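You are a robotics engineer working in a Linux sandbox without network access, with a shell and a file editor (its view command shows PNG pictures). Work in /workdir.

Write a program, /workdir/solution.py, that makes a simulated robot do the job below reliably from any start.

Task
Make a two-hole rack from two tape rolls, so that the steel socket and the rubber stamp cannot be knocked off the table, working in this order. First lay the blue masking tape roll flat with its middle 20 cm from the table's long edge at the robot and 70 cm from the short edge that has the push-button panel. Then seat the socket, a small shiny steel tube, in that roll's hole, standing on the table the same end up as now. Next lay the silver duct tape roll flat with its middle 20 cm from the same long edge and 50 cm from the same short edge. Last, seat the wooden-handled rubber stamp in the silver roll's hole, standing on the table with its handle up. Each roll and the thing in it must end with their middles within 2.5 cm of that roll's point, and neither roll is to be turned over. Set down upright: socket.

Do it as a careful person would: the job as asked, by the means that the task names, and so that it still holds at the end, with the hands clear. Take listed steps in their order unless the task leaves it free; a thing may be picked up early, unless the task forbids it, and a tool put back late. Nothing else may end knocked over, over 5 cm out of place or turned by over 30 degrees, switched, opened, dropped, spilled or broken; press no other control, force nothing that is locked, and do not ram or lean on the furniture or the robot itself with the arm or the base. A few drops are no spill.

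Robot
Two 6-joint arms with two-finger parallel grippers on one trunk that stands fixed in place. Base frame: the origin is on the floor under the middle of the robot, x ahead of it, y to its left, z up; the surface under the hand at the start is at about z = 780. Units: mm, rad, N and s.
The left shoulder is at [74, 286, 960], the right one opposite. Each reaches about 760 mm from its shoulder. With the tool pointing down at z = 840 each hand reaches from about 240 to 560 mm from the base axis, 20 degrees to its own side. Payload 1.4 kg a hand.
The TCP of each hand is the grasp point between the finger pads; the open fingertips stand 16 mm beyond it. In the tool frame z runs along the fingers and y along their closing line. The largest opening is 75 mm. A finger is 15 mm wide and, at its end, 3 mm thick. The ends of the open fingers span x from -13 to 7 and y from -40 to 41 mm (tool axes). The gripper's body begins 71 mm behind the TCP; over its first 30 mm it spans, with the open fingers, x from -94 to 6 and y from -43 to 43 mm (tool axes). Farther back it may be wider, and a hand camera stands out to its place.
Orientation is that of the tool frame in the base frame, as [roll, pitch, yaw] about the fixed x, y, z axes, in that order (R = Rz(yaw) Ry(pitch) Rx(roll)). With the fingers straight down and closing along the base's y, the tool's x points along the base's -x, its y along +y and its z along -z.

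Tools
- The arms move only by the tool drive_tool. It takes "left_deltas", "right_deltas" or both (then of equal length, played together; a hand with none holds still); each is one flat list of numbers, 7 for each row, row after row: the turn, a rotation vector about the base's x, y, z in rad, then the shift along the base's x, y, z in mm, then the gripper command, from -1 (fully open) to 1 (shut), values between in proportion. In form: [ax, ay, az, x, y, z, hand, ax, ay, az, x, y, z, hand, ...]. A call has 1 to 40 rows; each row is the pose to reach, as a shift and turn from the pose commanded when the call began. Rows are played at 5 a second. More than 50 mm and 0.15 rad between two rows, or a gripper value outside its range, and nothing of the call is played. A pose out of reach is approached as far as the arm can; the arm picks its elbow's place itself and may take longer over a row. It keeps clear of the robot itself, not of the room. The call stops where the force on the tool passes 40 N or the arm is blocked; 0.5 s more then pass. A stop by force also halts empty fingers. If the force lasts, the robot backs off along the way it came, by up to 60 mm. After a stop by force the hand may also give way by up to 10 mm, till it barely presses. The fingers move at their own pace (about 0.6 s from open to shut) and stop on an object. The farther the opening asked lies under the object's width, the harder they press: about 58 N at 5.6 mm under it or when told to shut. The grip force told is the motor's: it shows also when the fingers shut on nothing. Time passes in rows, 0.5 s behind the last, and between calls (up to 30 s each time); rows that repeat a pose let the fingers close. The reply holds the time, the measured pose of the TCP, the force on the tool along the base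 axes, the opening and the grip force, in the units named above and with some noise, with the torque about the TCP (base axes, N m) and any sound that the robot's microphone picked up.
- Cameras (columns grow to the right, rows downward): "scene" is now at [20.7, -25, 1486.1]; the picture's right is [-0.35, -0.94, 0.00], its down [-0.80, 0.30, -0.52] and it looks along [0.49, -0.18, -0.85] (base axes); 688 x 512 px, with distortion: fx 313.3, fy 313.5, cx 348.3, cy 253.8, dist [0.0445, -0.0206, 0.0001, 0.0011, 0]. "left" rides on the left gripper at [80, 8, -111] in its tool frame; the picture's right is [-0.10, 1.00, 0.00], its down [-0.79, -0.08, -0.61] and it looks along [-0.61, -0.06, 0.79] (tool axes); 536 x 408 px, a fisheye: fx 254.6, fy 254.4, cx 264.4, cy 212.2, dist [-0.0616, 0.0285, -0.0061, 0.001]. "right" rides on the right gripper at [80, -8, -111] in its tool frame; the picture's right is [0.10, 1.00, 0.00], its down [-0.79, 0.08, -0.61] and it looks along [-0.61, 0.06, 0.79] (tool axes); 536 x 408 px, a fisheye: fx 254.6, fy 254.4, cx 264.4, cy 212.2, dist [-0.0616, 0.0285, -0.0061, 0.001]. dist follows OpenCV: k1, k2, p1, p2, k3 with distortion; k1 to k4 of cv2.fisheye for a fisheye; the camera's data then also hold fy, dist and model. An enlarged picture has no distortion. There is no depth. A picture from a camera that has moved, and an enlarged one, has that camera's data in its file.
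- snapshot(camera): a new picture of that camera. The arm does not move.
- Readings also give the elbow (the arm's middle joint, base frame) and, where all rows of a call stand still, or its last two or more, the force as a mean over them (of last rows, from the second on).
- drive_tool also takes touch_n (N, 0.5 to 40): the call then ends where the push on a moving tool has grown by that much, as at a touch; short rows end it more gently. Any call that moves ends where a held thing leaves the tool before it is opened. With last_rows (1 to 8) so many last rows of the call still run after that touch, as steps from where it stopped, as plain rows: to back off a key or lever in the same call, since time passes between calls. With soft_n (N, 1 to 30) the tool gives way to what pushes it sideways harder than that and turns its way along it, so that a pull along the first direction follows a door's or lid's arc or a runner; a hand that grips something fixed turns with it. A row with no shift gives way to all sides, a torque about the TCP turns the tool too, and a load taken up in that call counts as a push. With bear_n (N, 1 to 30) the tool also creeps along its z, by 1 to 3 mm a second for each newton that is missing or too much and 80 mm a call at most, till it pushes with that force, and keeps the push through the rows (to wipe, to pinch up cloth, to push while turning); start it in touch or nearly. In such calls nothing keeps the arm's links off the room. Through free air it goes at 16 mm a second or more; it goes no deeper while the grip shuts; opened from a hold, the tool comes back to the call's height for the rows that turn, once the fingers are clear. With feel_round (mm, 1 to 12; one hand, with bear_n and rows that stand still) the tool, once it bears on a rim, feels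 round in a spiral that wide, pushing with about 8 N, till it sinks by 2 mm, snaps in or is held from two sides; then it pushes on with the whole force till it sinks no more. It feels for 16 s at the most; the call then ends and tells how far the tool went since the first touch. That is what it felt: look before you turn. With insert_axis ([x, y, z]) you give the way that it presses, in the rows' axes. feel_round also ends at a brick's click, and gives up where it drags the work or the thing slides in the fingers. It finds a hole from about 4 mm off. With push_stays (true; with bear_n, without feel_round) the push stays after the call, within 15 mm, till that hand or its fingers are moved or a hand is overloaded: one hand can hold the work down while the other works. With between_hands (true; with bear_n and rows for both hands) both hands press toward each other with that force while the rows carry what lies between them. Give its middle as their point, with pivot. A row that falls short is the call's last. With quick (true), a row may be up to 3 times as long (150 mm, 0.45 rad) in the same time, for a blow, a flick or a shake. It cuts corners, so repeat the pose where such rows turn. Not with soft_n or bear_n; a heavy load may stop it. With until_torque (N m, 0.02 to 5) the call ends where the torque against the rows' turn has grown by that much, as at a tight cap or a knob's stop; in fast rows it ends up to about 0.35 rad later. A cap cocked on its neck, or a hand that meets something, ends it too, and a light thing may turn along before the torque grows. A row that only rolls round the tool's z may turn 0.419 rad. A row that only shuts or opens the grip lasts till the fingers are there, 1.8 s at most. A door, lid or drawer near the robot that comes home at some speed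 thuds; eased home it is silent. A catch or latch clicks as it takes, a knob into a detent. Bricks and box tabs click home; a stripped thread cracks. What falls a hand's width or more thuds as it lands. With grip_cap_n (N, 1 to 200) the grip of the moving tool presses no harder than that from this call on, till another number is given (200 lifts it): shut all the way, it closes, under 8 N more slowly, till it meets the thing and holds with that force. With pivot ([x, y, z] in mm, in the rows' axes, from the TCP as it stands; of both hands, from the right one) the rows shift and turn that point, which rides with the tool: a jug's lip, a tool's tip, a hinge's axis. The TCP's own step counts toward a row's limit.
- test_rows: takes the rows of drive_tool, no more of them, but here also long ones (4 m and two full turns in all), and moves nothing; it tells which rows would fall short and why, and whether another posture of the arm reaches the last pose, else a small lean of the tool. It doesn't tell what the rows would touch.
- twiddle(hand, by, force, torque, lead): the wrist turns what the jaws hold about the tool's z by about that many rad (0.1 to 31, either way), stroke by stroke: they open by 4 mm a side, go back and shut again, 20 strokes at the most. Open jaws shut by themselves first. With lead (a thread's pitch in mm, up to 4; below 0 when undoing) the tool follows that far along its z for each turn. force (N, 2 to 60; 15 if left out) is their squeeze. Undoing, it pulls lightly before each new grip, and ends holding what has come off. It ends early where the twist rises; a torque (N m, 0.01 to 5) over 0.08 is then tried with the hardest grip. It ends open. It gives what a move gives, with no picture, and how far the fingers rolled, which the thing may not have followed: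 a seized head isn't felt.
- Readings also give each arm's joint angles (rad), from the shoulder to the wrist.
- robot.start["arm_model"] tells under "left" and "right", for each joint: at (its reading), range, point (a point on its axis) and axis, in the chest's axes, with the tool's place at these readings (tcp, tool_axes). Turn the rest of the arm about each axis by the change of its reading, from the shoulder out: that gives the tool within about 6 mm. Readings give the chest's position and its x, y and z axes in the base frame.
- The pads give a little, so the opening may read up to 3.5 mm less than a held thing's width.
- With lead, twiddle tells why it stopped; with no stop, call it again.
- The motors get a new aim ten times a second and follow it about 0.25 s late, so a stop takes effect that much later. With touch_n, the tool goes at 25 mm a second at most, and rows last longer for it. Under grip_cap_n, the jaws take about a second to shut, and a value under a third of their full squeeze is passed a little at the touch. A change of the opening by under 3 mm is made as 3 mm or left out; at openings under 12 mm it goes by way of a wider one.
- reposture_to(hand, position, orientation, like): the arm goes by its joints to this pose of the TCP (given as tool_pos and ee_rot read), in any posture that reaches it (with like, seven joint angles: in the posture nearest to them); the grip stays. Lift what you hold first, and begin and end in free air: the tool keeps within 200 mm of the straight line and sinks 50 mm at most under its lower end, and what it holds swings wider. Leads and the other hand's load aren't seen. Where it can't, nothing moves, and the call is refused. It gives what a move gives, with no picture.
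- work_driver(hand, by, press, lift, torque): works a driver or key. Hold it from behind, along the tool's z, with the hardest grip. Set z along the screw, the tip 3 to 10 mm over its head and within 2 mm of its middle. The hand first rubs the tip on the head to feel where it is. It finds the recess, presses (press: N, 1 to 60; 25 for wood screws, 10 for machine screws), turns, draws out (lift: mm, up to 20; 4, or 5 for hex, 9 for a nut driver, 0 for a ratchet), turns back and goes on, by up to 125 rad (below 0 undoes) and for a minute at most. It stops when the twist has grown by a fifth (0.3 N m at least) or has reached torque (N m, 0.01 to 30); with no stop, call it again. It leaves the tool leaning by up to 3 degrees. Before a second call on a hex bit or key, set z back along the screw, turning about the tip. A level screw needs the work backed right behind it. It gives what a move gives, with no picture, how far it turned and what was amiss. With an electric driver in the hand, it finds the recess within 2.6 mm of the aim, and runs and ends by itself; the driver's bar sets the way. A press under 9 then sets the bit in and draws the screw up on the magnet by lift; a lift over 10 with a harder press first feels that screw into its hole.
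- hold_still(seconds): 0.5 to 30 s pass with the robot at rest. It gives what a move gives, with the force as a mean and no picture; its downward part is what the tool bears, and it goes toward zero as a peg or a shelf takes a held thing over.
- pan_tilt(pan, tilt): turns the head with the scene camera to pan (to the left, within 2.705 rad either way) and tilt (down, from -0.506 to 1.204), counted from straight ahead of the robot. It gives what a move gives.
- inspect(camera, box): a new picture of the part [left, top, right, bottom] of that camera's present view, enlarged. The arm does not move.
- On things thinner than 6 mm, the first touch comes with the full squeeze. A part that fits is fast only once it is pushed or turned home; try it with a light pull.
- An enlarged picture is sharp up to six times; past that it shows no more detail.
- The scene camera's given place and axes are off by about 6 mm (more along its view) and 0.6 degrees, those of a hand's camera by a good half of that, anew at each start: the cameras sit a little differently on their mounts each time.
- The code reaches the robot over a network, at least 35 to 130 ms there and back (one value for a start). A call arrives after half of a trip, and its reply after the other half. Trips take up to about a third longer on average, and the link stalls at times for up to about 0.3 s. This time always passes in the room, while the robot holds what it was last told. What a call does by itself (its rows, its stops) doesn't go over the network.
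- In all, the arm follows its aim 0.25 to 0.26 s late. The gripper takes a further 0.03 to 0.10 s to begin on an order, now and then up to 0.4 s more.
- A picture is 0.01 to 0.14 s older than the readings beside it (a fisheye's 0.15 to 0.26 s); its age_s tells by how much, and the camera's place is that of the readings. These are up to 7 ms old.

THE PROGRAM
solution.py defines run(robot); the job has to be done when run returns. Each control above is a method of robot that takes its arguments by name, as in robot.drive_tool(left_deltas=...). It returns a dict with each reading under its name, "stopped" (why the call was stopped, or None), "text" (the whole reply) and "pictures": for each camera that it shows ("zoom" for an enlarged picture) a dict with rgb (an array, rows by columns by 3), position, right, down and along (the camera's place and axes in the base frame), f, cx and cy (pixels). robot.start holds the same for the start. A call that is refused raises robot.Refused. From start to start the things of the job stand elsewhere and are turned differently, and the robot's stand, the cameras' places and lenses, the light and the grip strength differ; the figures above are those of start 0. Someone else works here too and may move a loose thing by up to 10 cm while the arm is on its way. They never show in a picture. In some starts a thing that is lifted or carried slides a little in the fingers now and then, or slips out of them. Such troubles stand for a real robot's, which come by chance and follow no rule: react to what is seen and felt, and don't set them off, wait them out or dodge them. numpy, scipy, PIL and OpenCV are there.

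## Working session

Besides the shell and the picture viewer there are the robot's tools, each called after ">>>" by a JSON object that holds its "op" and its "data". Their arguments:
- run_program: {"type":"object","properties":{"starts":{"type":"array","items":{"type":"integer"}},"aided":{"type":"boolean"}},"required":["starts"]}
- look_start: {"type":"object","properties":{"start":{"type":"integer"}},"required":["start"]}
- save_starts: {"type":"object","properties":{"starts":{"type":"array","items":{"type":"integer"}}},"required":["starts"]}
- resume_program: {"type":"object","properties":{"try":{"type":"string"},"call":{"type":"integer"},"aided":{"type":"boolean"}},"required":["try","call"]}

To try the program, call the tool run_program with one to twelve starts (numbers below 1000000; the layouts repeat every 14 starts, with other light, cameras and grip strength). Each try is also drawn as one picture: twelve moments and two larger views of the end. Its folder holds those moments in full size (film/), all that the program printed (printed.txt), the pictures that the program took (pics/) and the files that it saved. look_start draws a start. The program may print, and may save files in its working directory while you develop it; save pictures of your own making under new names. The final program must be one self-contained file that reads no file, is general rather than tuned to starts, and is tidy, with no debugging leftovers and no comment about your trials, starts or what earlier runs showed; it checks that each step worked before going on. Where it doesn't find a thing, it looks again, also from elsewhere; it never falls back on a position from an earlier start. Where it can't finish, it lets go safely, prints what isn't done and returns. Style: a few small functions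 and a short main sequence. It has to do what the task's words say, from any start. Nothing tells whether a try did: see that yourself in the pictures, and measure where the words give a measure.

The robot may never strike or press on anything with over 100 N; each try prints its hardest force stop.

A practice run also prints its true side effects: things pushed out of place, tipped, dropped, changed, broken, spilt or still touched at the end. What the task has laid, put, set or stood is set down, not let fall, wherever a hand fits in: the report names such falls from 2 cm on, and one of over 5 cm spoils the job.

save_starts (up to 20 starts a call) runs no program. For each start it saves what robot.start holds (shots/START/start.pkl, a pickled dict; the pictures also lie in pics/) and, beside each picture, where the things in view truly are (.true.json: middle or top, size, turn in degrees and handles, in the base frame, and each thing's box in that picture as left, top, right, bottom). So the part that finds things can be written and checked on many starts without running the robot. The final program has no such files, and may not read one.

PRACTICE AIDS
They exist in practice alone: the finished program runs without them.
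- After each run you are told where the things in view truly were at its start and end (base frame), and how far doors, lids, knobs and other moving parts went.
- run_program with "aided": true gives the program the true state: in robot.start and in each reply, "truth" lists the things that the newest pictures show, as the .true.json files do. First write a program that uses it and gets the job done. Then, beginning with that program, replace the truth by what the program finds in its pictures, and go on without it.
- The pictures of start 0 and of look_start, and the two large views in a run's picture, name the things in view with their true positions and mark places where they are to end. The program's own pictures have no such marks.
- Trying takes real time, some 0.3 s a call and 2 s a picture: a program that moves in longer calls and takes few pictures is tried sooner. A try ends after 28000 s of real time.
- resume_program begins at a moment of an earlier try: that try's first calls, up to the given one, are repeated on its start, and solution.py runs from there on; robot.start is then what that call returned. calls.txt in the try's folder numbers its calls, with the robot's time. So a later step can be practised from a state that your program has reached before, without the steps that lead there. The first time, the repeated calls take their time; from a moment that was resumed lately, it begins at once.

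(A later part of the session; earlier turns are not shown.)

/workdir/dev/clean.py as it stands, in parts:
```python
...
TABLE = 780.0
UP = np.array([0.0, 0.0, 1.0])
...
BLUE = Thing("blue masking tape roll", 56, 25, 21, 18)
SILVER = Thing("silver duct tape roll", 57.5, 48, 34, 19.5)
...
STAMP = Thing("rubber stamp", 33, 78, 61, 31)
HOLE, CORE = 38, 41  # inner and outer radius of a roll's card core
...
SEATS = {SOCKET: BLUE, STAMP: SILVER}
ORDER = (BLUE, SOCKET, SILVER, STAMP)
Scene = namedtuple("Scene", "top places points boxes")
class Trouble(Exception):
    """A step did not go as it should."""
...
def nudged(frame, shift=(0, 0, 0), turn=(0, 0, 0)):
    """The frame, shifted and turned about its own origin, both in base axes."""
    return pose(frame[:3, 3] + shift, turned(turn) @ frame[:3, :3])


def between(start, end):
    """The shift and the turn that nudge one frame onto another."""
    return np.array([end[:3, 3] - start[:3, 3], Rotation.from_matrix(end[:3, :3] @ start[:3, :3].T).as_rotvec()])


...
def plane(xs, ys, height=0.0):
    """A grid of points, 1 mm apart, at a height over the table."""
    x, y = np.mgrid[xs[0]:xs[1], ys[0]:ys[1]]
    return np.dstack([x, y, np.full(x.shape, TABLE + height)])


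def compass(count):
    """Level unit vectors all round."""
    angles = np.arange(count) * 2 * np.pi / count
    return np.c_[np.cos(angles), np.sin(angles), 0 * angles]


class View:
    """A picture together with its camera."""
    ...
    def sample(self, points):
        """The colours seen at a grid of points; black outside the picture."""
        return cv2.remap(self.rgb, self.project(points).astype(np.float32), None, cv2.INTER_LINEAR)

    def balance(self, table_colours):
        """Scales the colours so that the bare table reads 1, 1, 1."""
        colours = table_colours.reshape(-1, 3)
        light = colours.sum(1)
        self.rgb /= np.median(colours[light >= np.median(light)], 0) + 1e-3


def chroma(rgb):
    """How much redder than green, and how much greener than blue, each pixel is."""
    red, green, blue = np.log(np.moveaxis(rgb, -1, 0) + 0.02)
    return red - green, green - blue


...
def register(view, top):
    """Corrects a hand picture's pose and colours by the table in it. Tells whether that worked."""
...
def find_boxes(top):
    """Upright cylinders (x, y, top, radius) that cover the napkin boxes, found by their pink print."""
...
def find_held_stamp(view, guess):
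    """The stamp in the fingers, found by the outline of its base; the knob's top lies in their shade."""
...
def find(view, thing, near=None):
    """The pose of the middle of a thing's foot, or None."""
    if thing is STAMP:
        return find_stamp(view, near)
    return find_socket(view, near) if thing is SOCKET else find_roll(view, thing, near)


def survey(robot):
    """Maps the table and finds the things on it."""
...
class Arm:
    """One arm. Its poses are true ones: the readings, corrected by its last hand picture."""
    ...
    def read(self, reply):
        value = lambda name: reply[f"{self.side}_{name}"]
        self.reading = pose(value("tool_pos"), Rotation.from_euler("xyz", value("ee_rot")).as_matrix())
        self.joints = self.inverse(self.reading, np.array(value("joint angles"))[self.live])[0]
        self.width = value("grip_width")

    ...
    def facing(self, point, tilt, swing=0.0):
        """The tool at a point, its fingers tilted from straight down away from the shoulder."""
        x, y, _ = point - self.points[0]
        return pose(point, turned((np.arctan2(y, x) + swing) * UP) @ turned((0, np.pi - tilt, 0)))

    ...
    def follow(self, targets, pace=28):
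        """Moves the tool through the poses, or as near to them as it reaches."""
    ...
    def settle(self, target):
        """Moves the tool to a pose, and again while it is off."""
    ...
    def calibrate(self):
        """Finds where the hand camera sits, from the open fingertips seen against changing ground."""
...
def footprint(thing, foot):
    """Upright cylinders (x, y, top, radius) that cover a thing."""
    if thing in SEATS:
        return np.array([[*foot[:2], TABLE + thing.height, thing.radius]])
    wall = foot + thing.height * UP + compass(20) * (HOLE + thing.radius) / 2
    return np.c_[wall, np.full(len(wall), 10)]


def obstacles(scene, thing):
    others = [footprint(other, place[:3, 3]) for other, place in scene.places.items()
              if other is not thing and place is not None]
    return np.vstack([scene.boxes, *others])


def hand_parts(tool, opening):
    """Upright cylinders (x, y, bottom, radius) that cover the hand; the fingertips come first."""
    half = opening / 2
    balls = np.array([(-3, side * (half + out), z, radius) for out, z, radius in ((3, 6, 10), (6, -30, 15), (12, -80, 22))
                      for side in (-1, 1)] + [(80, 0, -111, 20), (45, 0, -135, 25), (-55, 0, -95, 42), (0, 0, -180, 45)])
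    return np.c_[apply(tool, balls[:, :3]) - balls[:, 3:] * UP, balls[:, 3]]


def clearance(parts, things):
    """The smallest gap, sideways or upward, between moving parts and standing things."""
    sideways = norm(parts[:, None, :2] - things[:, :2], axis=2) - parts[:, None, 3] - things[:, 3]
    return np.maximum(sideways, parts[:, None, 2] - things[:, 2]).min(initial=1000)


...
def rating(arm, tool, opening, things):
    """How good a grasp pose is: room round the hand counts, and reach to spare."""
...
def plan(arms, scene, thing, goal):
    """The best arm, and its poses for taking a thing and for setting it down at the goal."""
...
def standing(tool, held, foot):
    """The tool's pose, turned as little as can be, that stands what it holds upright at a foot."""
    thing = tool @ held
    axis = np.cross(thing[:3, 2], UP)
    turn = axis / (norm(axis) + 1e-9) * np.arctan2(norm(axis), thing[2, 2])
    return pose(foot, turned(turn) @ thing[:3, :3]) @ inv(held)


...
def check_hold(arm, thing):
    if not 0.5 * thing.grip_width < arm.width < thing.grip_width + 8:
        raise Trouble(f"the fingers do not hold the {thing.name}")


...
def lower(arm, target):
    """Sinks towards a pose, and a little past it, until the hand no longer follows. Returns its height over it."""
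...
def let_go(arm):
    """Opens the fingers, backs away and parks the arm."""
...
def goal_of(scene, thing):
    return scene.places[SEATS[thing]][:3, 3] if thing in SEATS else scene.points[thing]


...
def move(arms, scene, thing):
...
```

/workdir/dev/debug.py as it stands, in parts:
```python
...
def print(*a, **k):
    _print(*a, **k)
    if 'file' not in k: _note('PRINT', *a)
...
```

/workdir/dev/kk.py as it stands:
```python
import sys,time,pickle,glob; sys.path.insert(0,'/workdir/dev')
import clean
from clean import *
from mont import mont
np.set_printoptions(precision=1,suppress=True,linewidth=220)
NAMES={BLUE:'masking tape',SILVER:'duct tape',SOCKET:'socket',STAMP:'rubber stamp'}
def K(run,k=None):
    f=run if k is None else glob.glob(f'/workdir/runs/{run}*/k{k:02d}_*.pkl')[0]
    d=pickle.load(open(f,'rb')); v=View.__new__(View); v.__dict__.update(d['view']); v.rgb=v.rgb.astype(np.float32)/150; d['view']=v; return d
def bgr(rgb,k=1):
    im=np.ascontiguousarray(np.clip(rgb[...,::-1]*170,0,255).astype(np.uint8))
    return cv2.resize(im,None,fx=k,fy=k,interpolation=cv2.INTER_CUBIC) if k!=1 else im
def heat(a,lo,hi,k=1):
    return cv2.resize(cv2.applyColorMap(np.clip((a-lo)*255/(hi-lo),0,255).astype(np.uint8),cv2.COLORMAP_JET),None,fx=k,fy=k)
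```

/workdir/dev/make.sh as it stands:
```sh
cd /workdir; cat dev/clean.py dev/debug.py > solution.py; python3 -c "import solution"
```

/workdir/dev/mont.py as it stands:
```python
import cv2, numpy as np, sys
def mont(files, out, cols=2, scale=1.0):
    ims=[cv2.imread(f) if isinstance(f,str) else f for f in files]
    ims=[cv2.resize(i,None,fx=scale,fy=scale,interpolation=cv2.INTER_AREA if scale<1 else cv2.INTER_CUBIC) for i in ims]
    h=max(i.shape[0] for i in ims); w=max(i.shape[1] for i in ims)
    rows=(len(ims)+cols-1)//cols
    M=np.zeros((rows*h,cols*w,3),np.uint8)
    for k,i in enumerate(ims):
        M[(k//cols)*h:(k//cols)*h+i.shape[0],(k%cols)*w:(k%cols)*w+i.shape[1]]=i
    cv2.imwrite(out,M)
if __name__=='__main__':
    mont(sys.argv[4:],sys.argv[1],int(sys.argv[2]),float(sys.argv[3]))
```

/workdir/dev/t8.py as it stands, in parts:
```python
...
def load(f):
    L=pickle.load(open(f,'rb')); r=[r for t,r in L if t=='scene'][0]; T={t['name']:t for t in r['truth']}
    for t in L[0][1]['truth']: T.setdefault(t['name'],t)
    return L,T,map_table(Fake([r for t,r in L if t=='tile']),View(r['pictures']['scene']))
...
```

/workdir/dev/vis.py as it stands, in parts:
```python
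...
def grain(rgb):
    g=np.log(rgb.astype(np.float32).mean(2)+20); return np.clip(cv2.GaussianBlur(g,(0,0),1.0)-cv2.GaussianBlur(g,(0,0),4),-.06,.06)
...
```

```bash
cd /workdir && cat > dev/ed.py <<'E'
import re
class Ed:
    def __init__(s,f='/workdir/dev/clean.py'): s.f=f; s.s=open(f).read()
    def rep(s,a,b):
        assert s.s.count(a)==1,(s.s.count(a),a); s.s=s.s.replace(a,b)
    def fn(s,name,new):
        m=re.search(r'^def '+name+r'\(.*?\n(?=\n\n\S|\Z)',s.s,re.S|re.M)
        s.s=s.s[:m.start()]+(new.strip('\n')+'\n' if new else '')+s.s[m.end()+(0 if new else 2):]
    def meth(s,name,new):
        m=re.search(r'^    def '+name+r'\(.*?\n(?=\n    (def|@)|\n\n\S|\Z)',s.s,re.S|re.M)
        s.s=s.s[:m.start()]+new.strip('\n')+'\n'+s.s[m.end():]
    def save(s): open(s.f,'w').write(s.s)
E
cd dev; cp clean.py clean_v2.py; python3 - <<'E'
from ed import Ed
e=Ed()
e.rep('plane((200, 880), (-560, 560), height)','plane((200, 820), (-560, 560), height)')
e.rep("np.median(grain[~clutter])), 14, 40)","np.median(grain[~clutter])), 11, 28)")
e.rep("0.3 if near is None else 0.42","0.33 if near is None else 0.42")
e.rep('''    warm, yellow = chroma(cv2.GaussianBlur(top.sample(grid), (0, 0), 1))
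    pink = ndimage.binary_opening((warm > 0.07) & (np.abs(yellow) < 0.6 * warm), np.ones((2, 15)))
''','''    rgb = cv2.GaussianBlur(top.sample(grid), (0, 0), 1)
    warm, yellow = chroma(rgb)
    pink = ndimage.binary_opening((warm > 0.07) & (np.abs(yellow) < 0.6 * warm) & (rgb.mean(2) > 0.4), np.ones((4, 15)))
''')
e.rep("np.array([0.05, 0.05, 0.15, 1, 1, 1])","np.array([0.1, 0.1, 0.15, 0.2, 0.2, 0.5])")
e.rep('''        self.error, self.lean, self.command, self.parked = np.zeros((2, 3)), np.zeros(6), -1, False
''','''        self.outward = np.sign(self.points[0, 1])
        self.error, self.lean, self.command, self.parked = np.zeros((2, 3)), np.zeros(6), -1, False
''')
e.meth('park','''
    def hover(self, x, y, height, tilt):
        """Takes the hand to a place high over the table, with y counted towards its own side."""
        self.follow([self.facing(np.array([x, y * self.outward, TABLE + height]), tilt)])

    def park(self):
        """Takes the hand up and out to the side, clear of the head camera's view."""
        if not self.parked:
            self.error = np.zeros((2, 3))
            self.hover(380, 300, 240, 0.3)
            self.hover(150, 590, 240, 0.2)
            self.parked = True
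''')
e.rep('''        views, tools, outward = [], [], np.sign(self.points[0, 1])
''','''        views, tools = [], []
''')
e.rep('''            self.follow([self.facing(np.array([x, 280 * outward, TABLE + 220]), 0.1)])
''','''            self.hover(x, 280, 220, 0.1)
''')
e.meth('look','''
    def look(self, top):
        """Takes a hand picture and learns from it where the tool truly is. Later pictures may show too little table."""
        view = View(self.robot.snapshot(camera=self.side)["pictures"][self.side])
        view.balance(view.rgb[20:130, 150:-150])
        view.pose = self.tool @ self.mount
        if register(view, top):
            self.error = between(self.reading, view.pose @ inv(self.mount))
        elif not self.error.any():
            raise Trouble(f"the {self.side} hand camera does not recognise the table")
        view.pose = self.tool @ self.mount
        return view
''')
e.fn('clearance','''
def gaps(parts, things):
    """For each standing thing the smallest gap, sideways or upward, to the moving parts."""
    sideways = norm(parts[:, None, :2] - things[:, :2], axis=2) - parts[:, None, 3] - things[:, 3]
    return np.maximum(sideways, parts[:, None, 2] - things[:, 2]).min(0)
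''')
e.rep("room = min(25, clearance(np.vstack(way), things), way[0][4:, 2].min() - TABLE)","room = min(gaps(np.vstack(way), things).min(initial=25), way[0][4:, 2].min() - TABLE)")
e.fn('carry','''
def carry(arm, scene, thing, held, setting):
    """Lifts the thing just clear of all that is on its way and brings it over its goal."""
    start = nudged(arm.tool, (TABLE - (arm.tool @ held)[2, 3]) * UP)
    way, things = between(start, setting), obstacles(scene, thing)
    path = [nudged(start, *(share * way)) for share in np.linspace(0, 1, int(norm(way[0]) / 25) + 2)]
    parts = [np.r_[hand_parts(tool, thing.grip_width), footprint(thing, (tool @ held)[:3, 3]) - (0, 0, thing.height, 0)]
             for tool in path]
    room = lambda parts, lift: gaps(np.vstack(parts) + (0, 0, lift, 0), things)
    wanted = np.clip(room([parts[0], parts[-1]], 75) - 3, 0, 20)  # less where a tall thing stands close to either end
    lift = next((lift for lift in range(30, 140, 5) if (room(parts, lift) >= wanted).all()), 140)
    arm.settle(nudged(start, lift * UP))
    arm.follow([nudged(tool, lift * UP) for tool in path[1:]])
    check_hold(arm, thing)
''')
e.fn('set_down','''
def set_down(arm, scene, thing, held, setting, roll=None):
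    """Stands the held thing at its goal. Where it meets a roll's rim, it is lifted and aimed anew."""
    goal = foot = (setting @ held)[:3, 3]
    for aside in ((0, 0, 0), (0, 0, 0), *(3 * compass(4))):
        for _ in range(2 if thing is STAMP else 1):
            view = arm.look(scene.top)
            if thing is STAMP:
                held = inv(arm.tool) @ find_held_stamp(view, arm.tool @ held)
            if roll:
                foot = refind(view, roll, goal)[:3, 3]
            target = standing(setting, held, foot + aside)
            arm.settle(nudged(target, (12 + (roll.height if roll else 0)) * UP))
        height = lower(arm, target)
        check_hold(arm, thing)
        if height < 17:
            return
        arm.follow([nudged(arm.tool, 18 * UP)])
    raise Trouble(f"the {thing.name} does not come down on the table")
''')
e.rep('''        place = find(arm.look(scene.top), thing, mapped)
        if place is None or norm(place[:3, 3] - mapped) > 12:
            raise Trouble(f"the {thing.name} is no longer where it was")
''','''        place = refind(arm.look(scene.top), thing, mapped)
''')
e.rep('''def take(arm''','''def refind(view, thing, foot):
    place = find(view, thing, foot)
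    if place is None or norm(place[:3, 3] - foot) > 12:
        raise Trouble(f"the {thing.name} is no longer where it was")
    return place


def take(arm''')
a=e.s.index('def goal_of(')
e.s=e.s[:a]+'''def move(arms, scene, thing, goal, roll=None):
    """Takes a thing to a goal, which may be a roll's hole. If that fails, the thing is put back."""
    arm, taking, setting = plan(arms, scene, thing, goal)
    try:
        held = take(arm, scene, thing, taking)
        try:
            setting = standing(setting, held, goal)
            carry(arm, scene, thing, held, setting)
            set_down(arm, scene, thing, held, setting, roll)
        except Trouble:
            check_hold(arm, thing)
            setting = standing(taking, held, scene.places[thing][:3, 3])
            carry(arm, scene, thing, held, setting)
            set_down(arm, scene, thing, held, setting)
            raise
    finally:
        let_go(arm)


# ---------------------------------------------------------------- the job

def search(arms, top, thing):
    """Looks for a thing with the hand cameras, from places all over the table."""
    for arm in arms:
        for x, y in ((320, 370), (480, 370), (480, 200), (430, 60), (320, 120)):
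            arm.hover(x, y, 175, 0.3)
            place = find(arm.look(top), thing)
            if place is not None:
                break
        arm.park()
        if place is not None:
            return place
    raise Trouble(f"the {thing.name} is nowhere to be seen")


def is_done(scene, thing):
    """Whether a thing stands at its point. An empty roll is held to a closer limit, as more is to go in it."""
    roll = SEATS.get(thing, thing)
    off = {other: np.inf if place is None else norm(place[:3, 3] - scene.points[roll])
           for other, place in scene.places.items()}
    filled = any(off[other] < 20 for other in SEATS if SEATS[other] is roll)
    return off[thing] < (20 if filled else 10)


def free_spot(scene, thing):
    """The nearest place on the bare strip along the long edge where a thing is out of the way."""
    things = np.vstack([obstacles(scene, thing), *(footprint(roll, point) for roll, point in scene.points.items())])
    spots = [scene.points[BLUE] + (-115, y, 0) for y in range(-220, 520, 20)]
    return max(spots, key=lambda spot: gaps(np.array([[*spot, thing.radius]]), things).min(initial=40)
               - 0.03 * norm(spot - scene.places[thing][:3, 3]))


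def do_step(arms, scene, thing):
    """Lays or seats a thing, or first clears away what stands in the way of that."""
    if scene.places[thing] is None:
        scene.places[thing] = search(arms, scene.top, thing)
    roll = SEATS.get(thing)
    goal = scene.places[roll][:3, 3] if roll else scene.points[thing]
    for other, place in scene.places.items():
        if other not in (thing, roll) and place is not None:
            in_it = not roll and norm((place - scene.places[thing])[:3, 3]) < HOLE
            if in_it or norm(place[:3, 3] - goal) < (roll or thing).radius + other.radius - 5:
                return move(arms, scene, other, free_spot(scene, other))
    move(arms, scene, thing, goal, roll)


def run(robot):
    arms, undone = [Arm(robot, side) for side in ("left", "right")], ORDER
    for arm in arms:
        arm.calibrate()
    for rounds_left in range(14, -1, -1):
        try:
            for arm in arms:
                arm.park()
            scene = survey(robot)
            undone = [thing for thing in ORDER if not is_done(scene, thing)]
            if not undone or not rounds_left:
                break
            do_step(arms, scene, undone[0])
        except (Trouble, robot.Refused) as trouble:
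            print(trouble)
    print("Not in place: " + ", ".join(thing.name for thing in undone) if undone else "The rack is complete.")
'''
e.rep('''    if abs(slope - lean) > 0.05:
        return None
''','''    if abs(slope - lean) > 0.05:
        raise Trouble("the table's edges are not seen square to each other")
''')
e.rep("measured from the table's two edges; None if they are not seen square.","measured from the table's two edges.")
e.rep('''    for arm in arms:
        arm.calibrate()
    for rounds''','''    for arm in arms:
        arm.calibrate()
        arm.park()
    for rounds''')
e.save()
E
cd ..; sh dev/make.sh; cat > dev/t26.py <<'E'
from kk import *
import re, clean
# offline: carry lifts for all four steps in the saved surveys
class FakeRobot: pass
st=pickle.load(open('shots/0/start.pkl','rb')); r=FakeRobot(); r.start=st
arms=[Arm(r,s) for s in ('left','right')]
byname={t.name:t for t in ORDER}
for f in sorted(glob.glob('runs/010*/k*survey.pkl')):
    d=K(f); top=d['view']
    sc=Scene(top,{byname[n]:p for n,p in d['places'].items()},dict(zip((BLUE,SILVER),d['points'])),find_boxes(top))
    und=[t for t in ORDER if not is_done(sc,t)]
    if not und or sc.places[und[0]] is None: continue
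    def mv(arms,scene,thing,goal,roll=None):
        arm,tk,se=plan(arms,scene,thing,goal); held=inv(tk)@scene.places[thing]; arm.reading=tk; arm.width=thing.grip_width
        L=[]; arm.settle=lambda t:L.append(t[2,3]-tk[2,3]); arm.follow=lambda t:0
        carry(arm,scene,thing,held,standing(se,held,goal))
        th=obstacles(scene,thing)
        print(f[9:20],und[0].name[:6],thing.name[:6],arm.side,'tilt %.0f'%np.degrees(np.arccos(-tk[2,2])),'lift',L,'rating %.0f %.0f'%(rating(arm,tk,thing.grip_width+26,th),rating(arm,se,thing.grip_width+26,th)),goal[:2])
    clean.move=mv
    do_step(arms,sc,und[0])
E
python3 dev/t26.py | sed 's/np.float64//'
```

```text
start0/k01_ blue m blue m right tilt 25 lift [(30.0)] rating 35 35 [ 463.3 -165. ]
start0/k05_ socket socket right tilt 25 lift [(45.0)] rating 35 12 [ 463.9 -165.1]
start0/k09_ silver silver left tilt 25 lift [(30.0)] rating 35 35 [463.7  35. ]
start0/k13_ rubber rubber right tilt 52 lift [(70.00000000000011)] rating 35 12 [464.   32.3]
start1/k01_ blue m blue m right tilt 25 lift [(30.0)] rating 35 35 [ 512.9 -141.7]
start1/k05_ socket socket right tilt 25 lift [(45.0)] rating 35 12 [ 514.5 -139.9]
start1/k09_ silver silver left tilt 25 lift [(30.0)] rating 35 35 [513.8  58.6]
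start1/k13_ rubber rubber right tilt 45 lift [(70.0)] rating 35 11 [511.5  59.7]
start10/k01 blue m blue m right tilt 25 lift [(30.0)] rating 35 35 [510.6 -77.1]
start10/k05 socket socket right tilt 25 lift [(45.0)] rating 35 11 [510.7 -76.4]
start10/k09 silver silver left tilt 25 lift [(30.0)] rating 35 35 [509.1 122.9]
start10/k13 rubber rubber left tilt 52 lift [(70.0)] rating 35 12 [514.6 124.2]
start10/k18 silver rubber left tilt 25 lift [(70.0)] rating 29 35 [395.8   3.1]
start10/k22 silver silver left tilt 25 lift [(30.0)] rating 35 35 [502.5 108. ]
start11/k01 blue m blue m right tilt 25 lift [(30.0)] rating 35 35 [ 514.6 -117.8]
start11/k04 blue m blue m right tilt 25 lift [(30.000000000000114)] rating 35 35 [ 514.6 -117.8]
start11/k08 socket socket right tilt 25 lift [(45.0)] rating 35 12 [ 515.1 -119.1]
start11/k12 silver silver left tilt 25 lift [(30.0)] rating 35 35 [513.3  82.2]
start11/k16 rubber rubber left tilt 64 lift [(70.0)] rating 20 13 [513.2  77.5]
start11/k19 silver rubber left tilt 35 lift [(70.0)] rating 35 35 [400.1 -56.9]
start11/k23 silver rubber left tilt 35 lift [(70.00000000000011)] rating 29 35 [394.   -9.6]
start11/k27 silver rubber left tilt 35 lift [(70.0)] rating 32 35 [399.    0.6]
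start11/k31 silver rubber left tilt 35 lift [(69.99999999999989)] rating 30 35 [396.   -5.4]
start12/k01 blue m blue m right tilt 25 lift [(30.000000000000114)] rating 35 35 [ 526.4 -132.4]
start12/k05 socket socket right tilt 25 lift [(44.999999999999886)] rating 35 12 [ 526.7 -130.9]
start12/k09 silver silver left tilt 25 lift [(30.0)] rating 35 35 [525.6  67.6]
start12/k13 rubber rubber left tilt 45 lift [(70.0)] rating 35 11 [523.2  63.2]
start13/k01 blue m blue m right tilt 25 lift [(30.0)] rating 35 35 [ 507.1 -174.2]
start13/k05 socket socket right tilt 25 lift [(45.0)] rating 35 12 [ 506.3 -174.4]
start13/k09 silver silver left tilt 25 lift [(30.000000000000114)] rating 35 35 [507.6  25.4]
start13/k13 rubber rubber right tilt 58 lift [(70.0)] rating 35 12 [506.5  22.1]
start13/k18 silver rubber right tilt 35 lift [(69.99999999999977)] rating 32 35 [392.4 146.7]
start13/k21 silver rubber right tilt 35 lift [(69.99999999999977)] rating 34 35 [392.4 146.7]
start3/k01_ blue m blue m right tilt 25 lift [(30.0)] rating 35 35 [ 513. -134.]
start3/k05_ socket socket right tilt 25 lift [(45.0)] rating 35 12 [ 513.6 -133.1]
start3/k09_ silver silver left tilt 25 lift [(30.000000000000114)] rating 35 35 [513.5  66. ]
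start3/k13_ rubber rubber right tilt 64 lift [(70.0)] rating 24 13 [512.1  63.8]
start3/k18_ silver rubber left tilt 25 lift [(70.0)] rating 35 35 [398.  -14.1]
start4/k01_ blue m blue m right tilt 25 lift [(30.000000000000114)] rating 35 35 [ 569.7 -114.3]
start4/k05_ socket socket right tilt 45 lift [(45.0)] rating 26 11 [ 567.1 -117.4]
start4/k09_ silver silver left tilt 25 lift [(30.000000000000114)] rating 35 35 [568.6  85.6]
start4/k13_ rubber rubber left tilt 58 lift [(70.0)] rating 26 12 [563.3  87.9]
start6/k01_ blue m blue m right tilt 25 lift [(30.0)] rating 35 35 [549.7 -80.7]
start6/k05_ socket socket left tilt 45 lift [(44.999999999999886)] rating 34 11 [551.1 -81. ]
start6/k09_ silver silver left tilt 25 lift [(30.000000000000114)] rating 35 35 [549.6 119.3]
start6/k13_ rubber rubber left tilt 35 lift [(70.0)] rating 35 10 [551.  119.4]
start6/k24_ silver silver left tilt 25 lift [(45.0)] rating 35 35 [550.  119.8]
start7/k01_ blue m blue m right tilt 25 lift [(30.0)] rating 35 35 [ 507.3 -137.8]
start7/k05_ socket socket right tilt 35 lift [(45.0)] rating 35 11 [ 505.9 -138.6]
start7/k09_ silver silver left tilt 25 lift [(30.0)] rating 35 35 [507.8  62.2]
start7/k13_ rubber rubber left tilt 58 lift [(70.0)] rating 34 12 [504.3  59.2]
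start7/k18_ silver rubber left tilt 25 lift [(70.0)] rating 35 35 [392.1 201.6]
start8/k01_ blue m blue m right tilt 25 lift [(30.0)] rating 35 35 [ 510.  -178.8]
start8/k05_ socket socket right tilt 25 lift [(45.000000000000114)] rating 35 12 [ 510.7 -180. ]
start8/k09_ silver silver left tilt 25 lift [(30.0)] rating 35 35 [510.1  21.3]
start8/k13_ rubber rubber right tilt 52 lift [(70.00000000000023)] rating 31 12 [509.4  19.5]
start9/k01_ blue m blue m right tilt 25 lift [(30.0)] rating 35 35 [451.3 -88. ]
start9/k05_ socket socket left tilt 25 lift [(45.0)] rating 35 12 [448.9 -90. ]
start9/k09_ silver silver left tilt 25 lift [(30.0)] rating 35 35 [450.7 111.9]
start9/k12_ silver silver left tilt 25 lift [(30.000000000000114)] rating 35 35 [450.8 112. ]
start9/k16_ rubber rubber left tilt 52 lift [(70.0)] rating 35 12 [449.8 107.5]
```

>>> {"op": "run_program", "data": {"starts": [14,15,16,17,18,19,20,21,22,23,24,25], "aided": true}}

```text
start 14: the program ran to its end; ended at 268 s after 167 calls; force stops 0; side effects: none; picture: runs/011_start14/film.png
truly, at the start (base frame, mm): masking tape middle [338.0, -340.0, 792.0], turned -30.0 degrees; white table front strip top [385.0, -350.0, 780.0], turned -90.0 degrees; socket middle [293.0, -210.0, 794.0], turned -99.0 degrees; duct tape middle [346.0, 151.0, 804.0], turned 148.0 degrees; rubber stamp middle [681.0, -128.0, 819.0], turned -90.0 degrees; white box middle [610.0, -369.0, 837.0], turned -86.0 degrees; kitchen scale tare button middle [584.0, 175.0, 799.0], slid to -0.0 (shut 0.0, open 2.0)
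truly, at the end (base frame, mm): masking tape middle [461.0, -181.0, 792.0], turned -5.0 degrees; white table front strip top [385.0, -350.0, 780.0], turned -90.0 degrees; socket middle [466.0, -182.0, 794.0], turned -104.0 degrees; duct tape middle [460.0, 17.0, 804.0], turned 144.0 degrees; rubber stamp middle [464.0, 20.0, 819.0], turned -68.0 degrees
truly, parts that move: kitchen scale tare button slides from 0 (shut) to 2 (open) mm: -0 at the start, -0 to -0 on the way, -0 at the end; belt start button slides from 0 (shut) to 4 (open) mm: -0 at the start, -0 to -0 on the way, -0 at the end; belt stop button slides from 0 (shut) to 4 (open) mm: -0 at the start, -0 to -0 on the way, -0 at the end
The rack is complete.

start 15: the program ran to its end; ended at 282 s after 175 calls; force stops 0; side effects: none; picture: runs/011_start15/film.png
truly, at the start (base frame, mm): masking tape middle [459.0, -308.0, 792.0], turned 114.0 degrees; white table front strip top [435.0, -300.0, 780.0], turned -90.0 degrees; socket middle [365.0, -52.0, 794.0], turned 9.0 degrees; duct tape middle [535.0, 117.0, 804.0], turned -92.0 degrees; rubber stamp middle [679.0, -192.0, 819.0], turned -90.0 degrees; kitchen scale tare button middle [634.0, 225.0, 799.0], slid to -0.0 (shut 0.0, open 2.0)
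truly, at the end (base frame, mm): masking tape middle [509.0, -129.0, 792.0], turned 138.0 degrees; white table front strip top [435.0, -300.0, 780.0], turned -90.0 degrees; socket middle [512.0, -129.0, 794.0], turned -10.0 degrees; duct tape middle [511.0, 63.0, 804.0], turned -101.0 degrees; rubber stamp middle [513.0, 66.0, 819.0], turned -61.0 degrees
truly, parts that move: kitchen scale tare button slides from 0 (shut) to 2 (open) mm: -0 at the start, -0 to -0 on the way, -0 at the end; belt start button slides from 0 (shut) to 4 (open) mm: -0 at the start, -0 to -0 on the way, -0 at the end
The rack is complete.

start 16: the program ran to its end; ended at 269 s after 171 calls; force stops 0; side effects: none; picture: runs/011_start16/film.png
truly, at the start (base frame, mm): masking tape middle [361.0, -100.0, 792.0], turned 110.0 degrees; white table front strip top [385.0, -300.0, 780.0], turned -90.0 degrees; socket middle [326.0, 15.0, 794.0], turned -157.0 degrees; duct tape middle [353.0, 147.0, 804.0], turned 64.0 degrees; rubber stamp middle [612.0, -8.0, 819.0], turned -90.0 degrees; white box middle [630.0, -424.0, 837.0], turned -97.0 degrees; kitchen scale middle [670.0, 280.0, 789.0], turned -90.0 degrees
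truly, at the end (base frame, mm): masking tape middle [460.0, -135.0, 792.0], turned 101.0 degrees; white table front strip top [385.0, -300.0, 780.0], turned -90.0 degrees; socket middle [465.0, -134.0, 794.0], turned 176.0 degrees; duct tape middle [460.0, 63.0, 804.0], turned 61.0 degrees; rubber stamp middle [464.0, 65.0, 819.0], turned -75.0 degrees
truly, parts that move: belt start button slides from 0 (shut) to 4 (open) mm: -0 at the start, -0 to -0 on the way, -0 at the end; kitchen scale tare button slides from 0 (shut) to 2 (open) mm: -0 at the start, -0 to -0 on the way, -0 at the end; belt stop button slides from 0 (shut) to 4 (open) mm: -0 at the start, -0 to -0 on the way, -0 at the end
The rack is complete.

start 17: the program ran to its end; ended at 331 s after 198 calls; force stops 0; side effects: none; picture: runs/011_start17/film.png
truly, at the start (base frame, mm): masking tape middle [435.0, -252.0, 792.0], turned 76.0 degrees; white table front strip top [435.0, -300.0, 780.0], turned -90.0 degrees; socket middle [415.0, 59.0, 794.0], turned 28.0 degrees; duct tape middle [435.0, 231.0, 804.0], turned -73.0 degrees; rubber stamp middle [701.0, -88.0, 819.0], turned -90.0 degrees; white box middle [660.0, -230.0, 837.0], turned -86.0 degrees
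truly, at the end (base frame, mm): masking tape middle [510.0, -132.0, 792.0], turned 81.0 degrees; white table front strip top [435.0, -300.0, 780.0], turned -90.0 degrees; socket middle [515.0, -129.0, 794.0], turned 16.0 degrees; duct tape middle [509.0, 66.0, 804.0], turned -89.0 degrees; rubber stamp middle [514.0, 71.0, 819.0], turned -41.0 degrees
truly, parts that move: kitchen scale tare button slides from 0 (shut) to 2 (open) mm: -0 at the start, -0 to -0 on the way, -0 at the end; belt start button slides from 0 (shut) to 4 (open) mm: -0 at the start, -0 to -0 on the way, -0 at the end
the blue masking tape roll is no longer where it was
The rack is complete.

start 18: the program ran to its end; ended at 274 s after 174 calls; force stops 0; side effects: none; picture: runs/011_start18/film.png
truly, at the start (base frame, mm): masking tape middle [458.0, -267.0, 792.0], turned 114.0 degrees; white table front strip top [485.0, -300.0, 780.0], turned -90.0 degrees; socket middle [515.0, 144.0, 794.0], turned -14.0 degrees; duct tape middle [482.0, 289.0, 804.0], turned 112.0 degrees; rubber stamp middle [681.0, 82.0, 819.0], turned -90.0 degrees
truly, at the end (base frame, mm): masking tape middle [560.0, -131.0, 792.0], turned 130.0 degrees; white table front strip top [485.0, -300.0, 780.0], turned -90.0 degrees; socket middle [565.0, -134.0, 794.0], turned -41.0 degrees; duct tape middle [560.0, 65.0, 804.0], turned 91.0 degrees; rubber stamp middle [563.0, 62.0, 819.0], turned -83.0 degrees
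truly, parts that move: kitchen scale tare button slides from 0 (shut) to 2 (open) mm: -0 at the start, -0 to -0 on the way, -0 at the end; belt start button slides from 0 (shut) to 4 (open) mm: -0 at the start, -0 to -0 on the way, -0 at the end; belt stop button slides from 0 (shut) to 4 (open) mm: -0 at the start, -0 to -0 on the way, -0 at the end
The rack is complete.

start 19: the program ran to its end; ended at 270 s after 171 calls; force stops 0; side effects: none; picture: runs/011_start19/film.png
truly, at the start (base frame, mm): masking tape middle [507.0, -202.0, 792.0], turned 17.0 degrees; white table front strip top [485.0, -350.0, 780.0], turned -90.0 degrees; socket middle [488.0, -62.0, 794.0], turned -61.0 degrees; duct tape middle [461.0, 192.0, 804.0], turned 130.0 degrees; rubber stamp middle [697.0, -33.0, 819.0], turned -90.0 degrees
truly, at the end (base frame, mm): masking tape middle [562.0, -181.0, 792.0], turned 18.0 degrees; white table front strip top [485.0, -350.0, 780.0], turned -90.0 degrees; socket middle [565.0, -181.0, 794.0], turned -77.0 degrees; duct tape middle [556.0, 18.0, 804.0], turned 121.0 degrees; rubber stamp middle [560.0, 20.0, 819.0], turned -79.0 degrees
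truly, parts that move: kitchen scale tare button slides from 0 (shut) to 2 (open) mm: -0 at the start, -0 to -0 on the way, -0 at the end; belt start button slides from 0 (shut) to 4 (open) mm: -0 at the start, -0 to -0 on the way, -0 at the end
The rack is complete.

start 20: the program ran to its end; ended at 282 s after 176 calls; force stops 0; side effects: none; picture: runs/011_start20/film.png
truly, at the start (base frame, mm): masking tape middle [417.0, 0.0, 792.0], turned -79.0 degrees; white table front strip top [485.0, -250.0, 780.0], turned -90.0 degrees; socket middle [560.0, 140.0, 794.0], turned -127.0 degrees; duct tape middle [469.0, 311.0, 804.0], turned 65.0 degrees; rubber stamp middle [628.0, 243.0, 819.0], turned -90.0 degrees
truly, at the end (base frame, mm): masking tape middle [561.0, -82.0, 792.0], turned -94.0 degrees; white table front strip top [485.0, -250.0, 780.0], turned -90.0 degrees; socket middle [561.0, -83.0, 794.0], turned -161.0 degrees; duct tape middle [558.0, 117.0, 804.0], turned 45.0 degrees; rubber stamp middle [564.0, 114.0, 819.0], turned -104.0 degrees
truly, parts that move: kitchen scale tare button slides from 0 (shut) to 2 (open) mm: -0 at the start, -0 to -0 on the way, -0 at the end; belt start button slides from 0 (shut) to 4 (open) mm: -0 at the start, -0 to -0 on the way, -0 at the end; belt stop button slides from 0 (shut) to 4 (open) mm: -0 at the start, -0 to -0 on the way, -0 at the end; belt reset button slides from 0 (shut) to 4 (open) mm: -0 at the start, -0 to -0 on the way, -0 at the end; belt direction switch turns from 0 (shut) to 90 (open) degrees: 0 at the start, 0 to 0 on the way, 0 at the end
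The rack is complete.

start 21: the program ran to its end; ended at 277 s after 171 calls; force stops 0; side effects: none; picture: runs/011_start21/film.png
truly, at the start (base frame, mm): masking tape middle [493.0, -279.0, 792.0], turned 30.0 degrees; white table front strip top [435.0, -300.0, 780.0], turned -90.0 degrees; socket middle [430.0, 163.0, 794.0], turned 116.0 degrees; duct tape middle [491.0, 264.0, 804.0], turned 163.0 degrees; rubber stamp middle [686.0, 69.0, 819.0], turned -90.0 degrees
truly, at the end (base frame, mm): masking tape middle [507.0, -133.0, 792.0], turned 50.0 degrees; white table front strip top [435.0, -300.0, 780.0], turned -90.0 degrees; socket middle [515.0, -133.0, 794.0], turned 79.0 degrees; duct tape middle [510.0, 60.0, 804.0], turned 140.0 degrees; rubber stamp middle [512.0, 58.0, 819.0], turned -84.0 degrees
truly, parts that move: kitchen scale tare button slides from 0 (shut) to 2 (open) mm: -0 at the start, -0 to -0 on the way, -0 at the end; belt start button slides from 0 (shut) to 4 (open) mm: -0 at the start, -0 to -0 on the way, -0 at the end; belt stop button slides from 0 (shut) to 4 (open) mm: -0 at the start, -0 to -0 on the way, -0 at the end
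The rack is complete.

start 22: the program ran to its end; ended at 310 s after 193 calls; force stops 0; side effects: none; picture: runs/011_start22/film.png
truly, at the start (base frame, mm): masking tape middle [482.0, -258.0, 792.0], turned 112.0 degrees; white table front strip top [435.0, -350.0, 780.0], turned -90.0 degrees; socket middle [333.0, -87.0, 794.0], turned 131.0 degrees; duct tape middle [419.0, 164.0, 804.0], turned -179.0 degrees; rubber stamp middle [672.0, -120.0, 819.0], turned -90.0 degrees
truly, at the end (base frame, mm): masking tape middle [508.0, -183.0, 792.0], turned 123.0 degrees; white table front strip top [435.0, -350.0, 780.0], turned -90.0 degrees; socket middle [511.0, -183.0, 794.0], turned 110.0 degrees; duct tape middle [506.0, 16.0, 804.0], turned 162.0 degrees; rubber stamp middle [512.0, 20.0, 819.0], turned -57.0 degrees
truly, parts that move: belt start button slides from 0 (shut) to 4 (open) mm: -0 at the start, -0 to -0 on the way, -0 at the end; kitchen scale tare button slides from 0 (shut) to 2 (open) mm: -0 at the start, -0 to -0 on the way, -0 at the end; belt stop button slides from 0 (shut) to 4 (open) mm: -0 at the start, -0 to -0 on the way, -0 at the end
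the silver duct tape roll is no longer where it was
The rack is complete.

start 23: the program ran to its end; ended at 306 s after 199 calls; force stops 0; side effects: none; picture: runs/011_start23/film.png
truly, at the start (base frame, mm): masking tape middle [350.0, -243.0, 792.0], turned 114.0 degrees; white table front strip top [385.0, -250.0, 780.0], turned -90.0 degrees; socket middle [388.0, 97.0, 794.0], turned 157.0 degrees; duct tape middle [420.0, 294.0, 804.0], turned -144.0 degrees; rubber stamp middle [669.0, 48.0, 819.0], turned -90.0 degrees; kitchen scale tare button middle [584.0, 275.0, 799.0], slid to -0.0 (shut 0.0, open 2.0); white box middle [610.0, -168.0, 837.0], turned -86.0 degrees; kitchen scale middle [670.0, 330.0, 789.0], turned -90.0 degrees
truly, at the end (base frame, mm): masking tape middle [460.0, -79.0, 792.0], turned 133.0 degrees; white table front strip top [385.0, -250.0, 780.0], turned -90.0 degrees; socket middle [459.0, -81.0, 794.0], turned 153.0 degrees; duct tape middle [462.0, 114.0, 804.0], turned -170.0 degrees; rubber stamp middle [466.0, 112.0, 819.0], turned -79.0 degrees
truly, parts that move: kitchen scale tare button slides from 0 (shut) to 2 (open) mm: -0 at the start, -0 to -0 on the way, -0 at the end; belt start button slides from 0 (shut) to 4 (open) mm: -0 at the start, -0 to -0 on the way, -0 at the end; belt stop button slides from 0 (shut) to 4 (open) mm: -0 at the start, -0 to -0 on the way, -0 at the end
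the socket is no longer where it was
The rack is complete.

start 24: the program ran to its end; ended at 318 s after 190 calls; force stops 0; side effects: none; picture: runs/011_start24/film.png
truly, at the start (base frame, mm): masking tape middle [514.0, -192.0, 792.0], turned 128.0 degrees; white table front strip top [435.0, -250.0, 780.0], turned -90.0 degrees; socket middle [366.0, 82.0, 794.0], turned -76.0 degrees; duct tape middle [435.0, 291.0, 804.0], turned 90.0 degrees; rubber stamp middle [658.0, 127.0, 819.0], turned -90.0 degrees; white box middle [660.0, -88.0, 837.0], turned -86.0 degrees
truly, at the end (base frame, mm): masking tape middle [510.0, -82.0, 792.0], turned 136.0 degrees; white table front strip top [435.0, -250.0, 780.0], turned -90.0 degrees; socket middle [511.0, -81.0, 794.0], turned -96.0 degrees; duct tape middle [514.0, 113.0, 804.0], turned 70.0 degrees; rubber stamp middle [517.0, 112.0, 819.0], turned -68.0 degrees
truly, parts that move: kitchen scale tare button slides from 0 (shut) to 2 (open) mm: -0 at the start, -0 to -0 on the way, -0 at the end; belt start button slides from 0 (shut) to 4 (open) mm: -0 at the start, -0 to -0 on the way, -0 at the end; belt stop button slides from 0 (shut) to 4 (open) mm: -0 at the start, -0 to -0 on the way, -0 at the end
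the blue masking tape roll is no longer where it was
The rack is complete.

start 25: the program ran to its end; ended at 258 s after 168 calls; force stops 0; side effects: none; picture: runs/011_start25/film.png
truly, at the start (base frame, mm): masking tape middle [403.0, -297.0, 792.0], turned 63.0 degrees; white table front strip top [435.0, -300.0, 780.0], turned -90.0 degrees; socket middle [399.0, 15.0, 794.0], turned -57.0 degrees; duct tape middle [359.0, 268.0, 804.0], turned -168.0 degrees; rubber stamp middle [748.0, 114.0, 819.0], turned -90.0 degrees; white box middle [660.0, -230.0, 837.0], turned -86.0 degrees; kitchen scale tare button middle [634.0, 225.0, 799.0], slid to -0.0 (shut 0.0, open 2.0)
truly, at the end (base frame, mm): masking tape middle [503.0, -135.0, 792.0], turned 96.0 degrees; white table front strip top [435.0, -300.0, 780.0], turned -90.0 degrees; socket middle [516.0, -131.0, 794.0], turned -95.0 degrees; duct tape middle [510.0, 66.0, 804.0], turned 174.0 degrees; rubber stamp middle [514.0, 64.0, 819.0], turned -101.0 degrees
truly, parts that move: kitchen scale tare button slides from 0 (shut) to 2 (open) mm: -0 at the start, -0 to -0 on the way, -0 at the end; belt start button slides from 0 (shut) to 4 (open) mm: -0 at the start, -0 to -0 on the way, -0 at the end; belt stop button slides from 0 (shut) to 4 (open) mm: -0 at the start, -0 to -0 on the way, -0 at the end; belt reset button slides from 0 (shut) to 4 (open) mm: -0 at the start, -0 to -0 on the way, -0 at the end; belt direction switch turns from 0 (shut) to 90 (open) degrees: 0 at the start, 0 to 0 on the way, 0 at the end
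The rack is complete.
```

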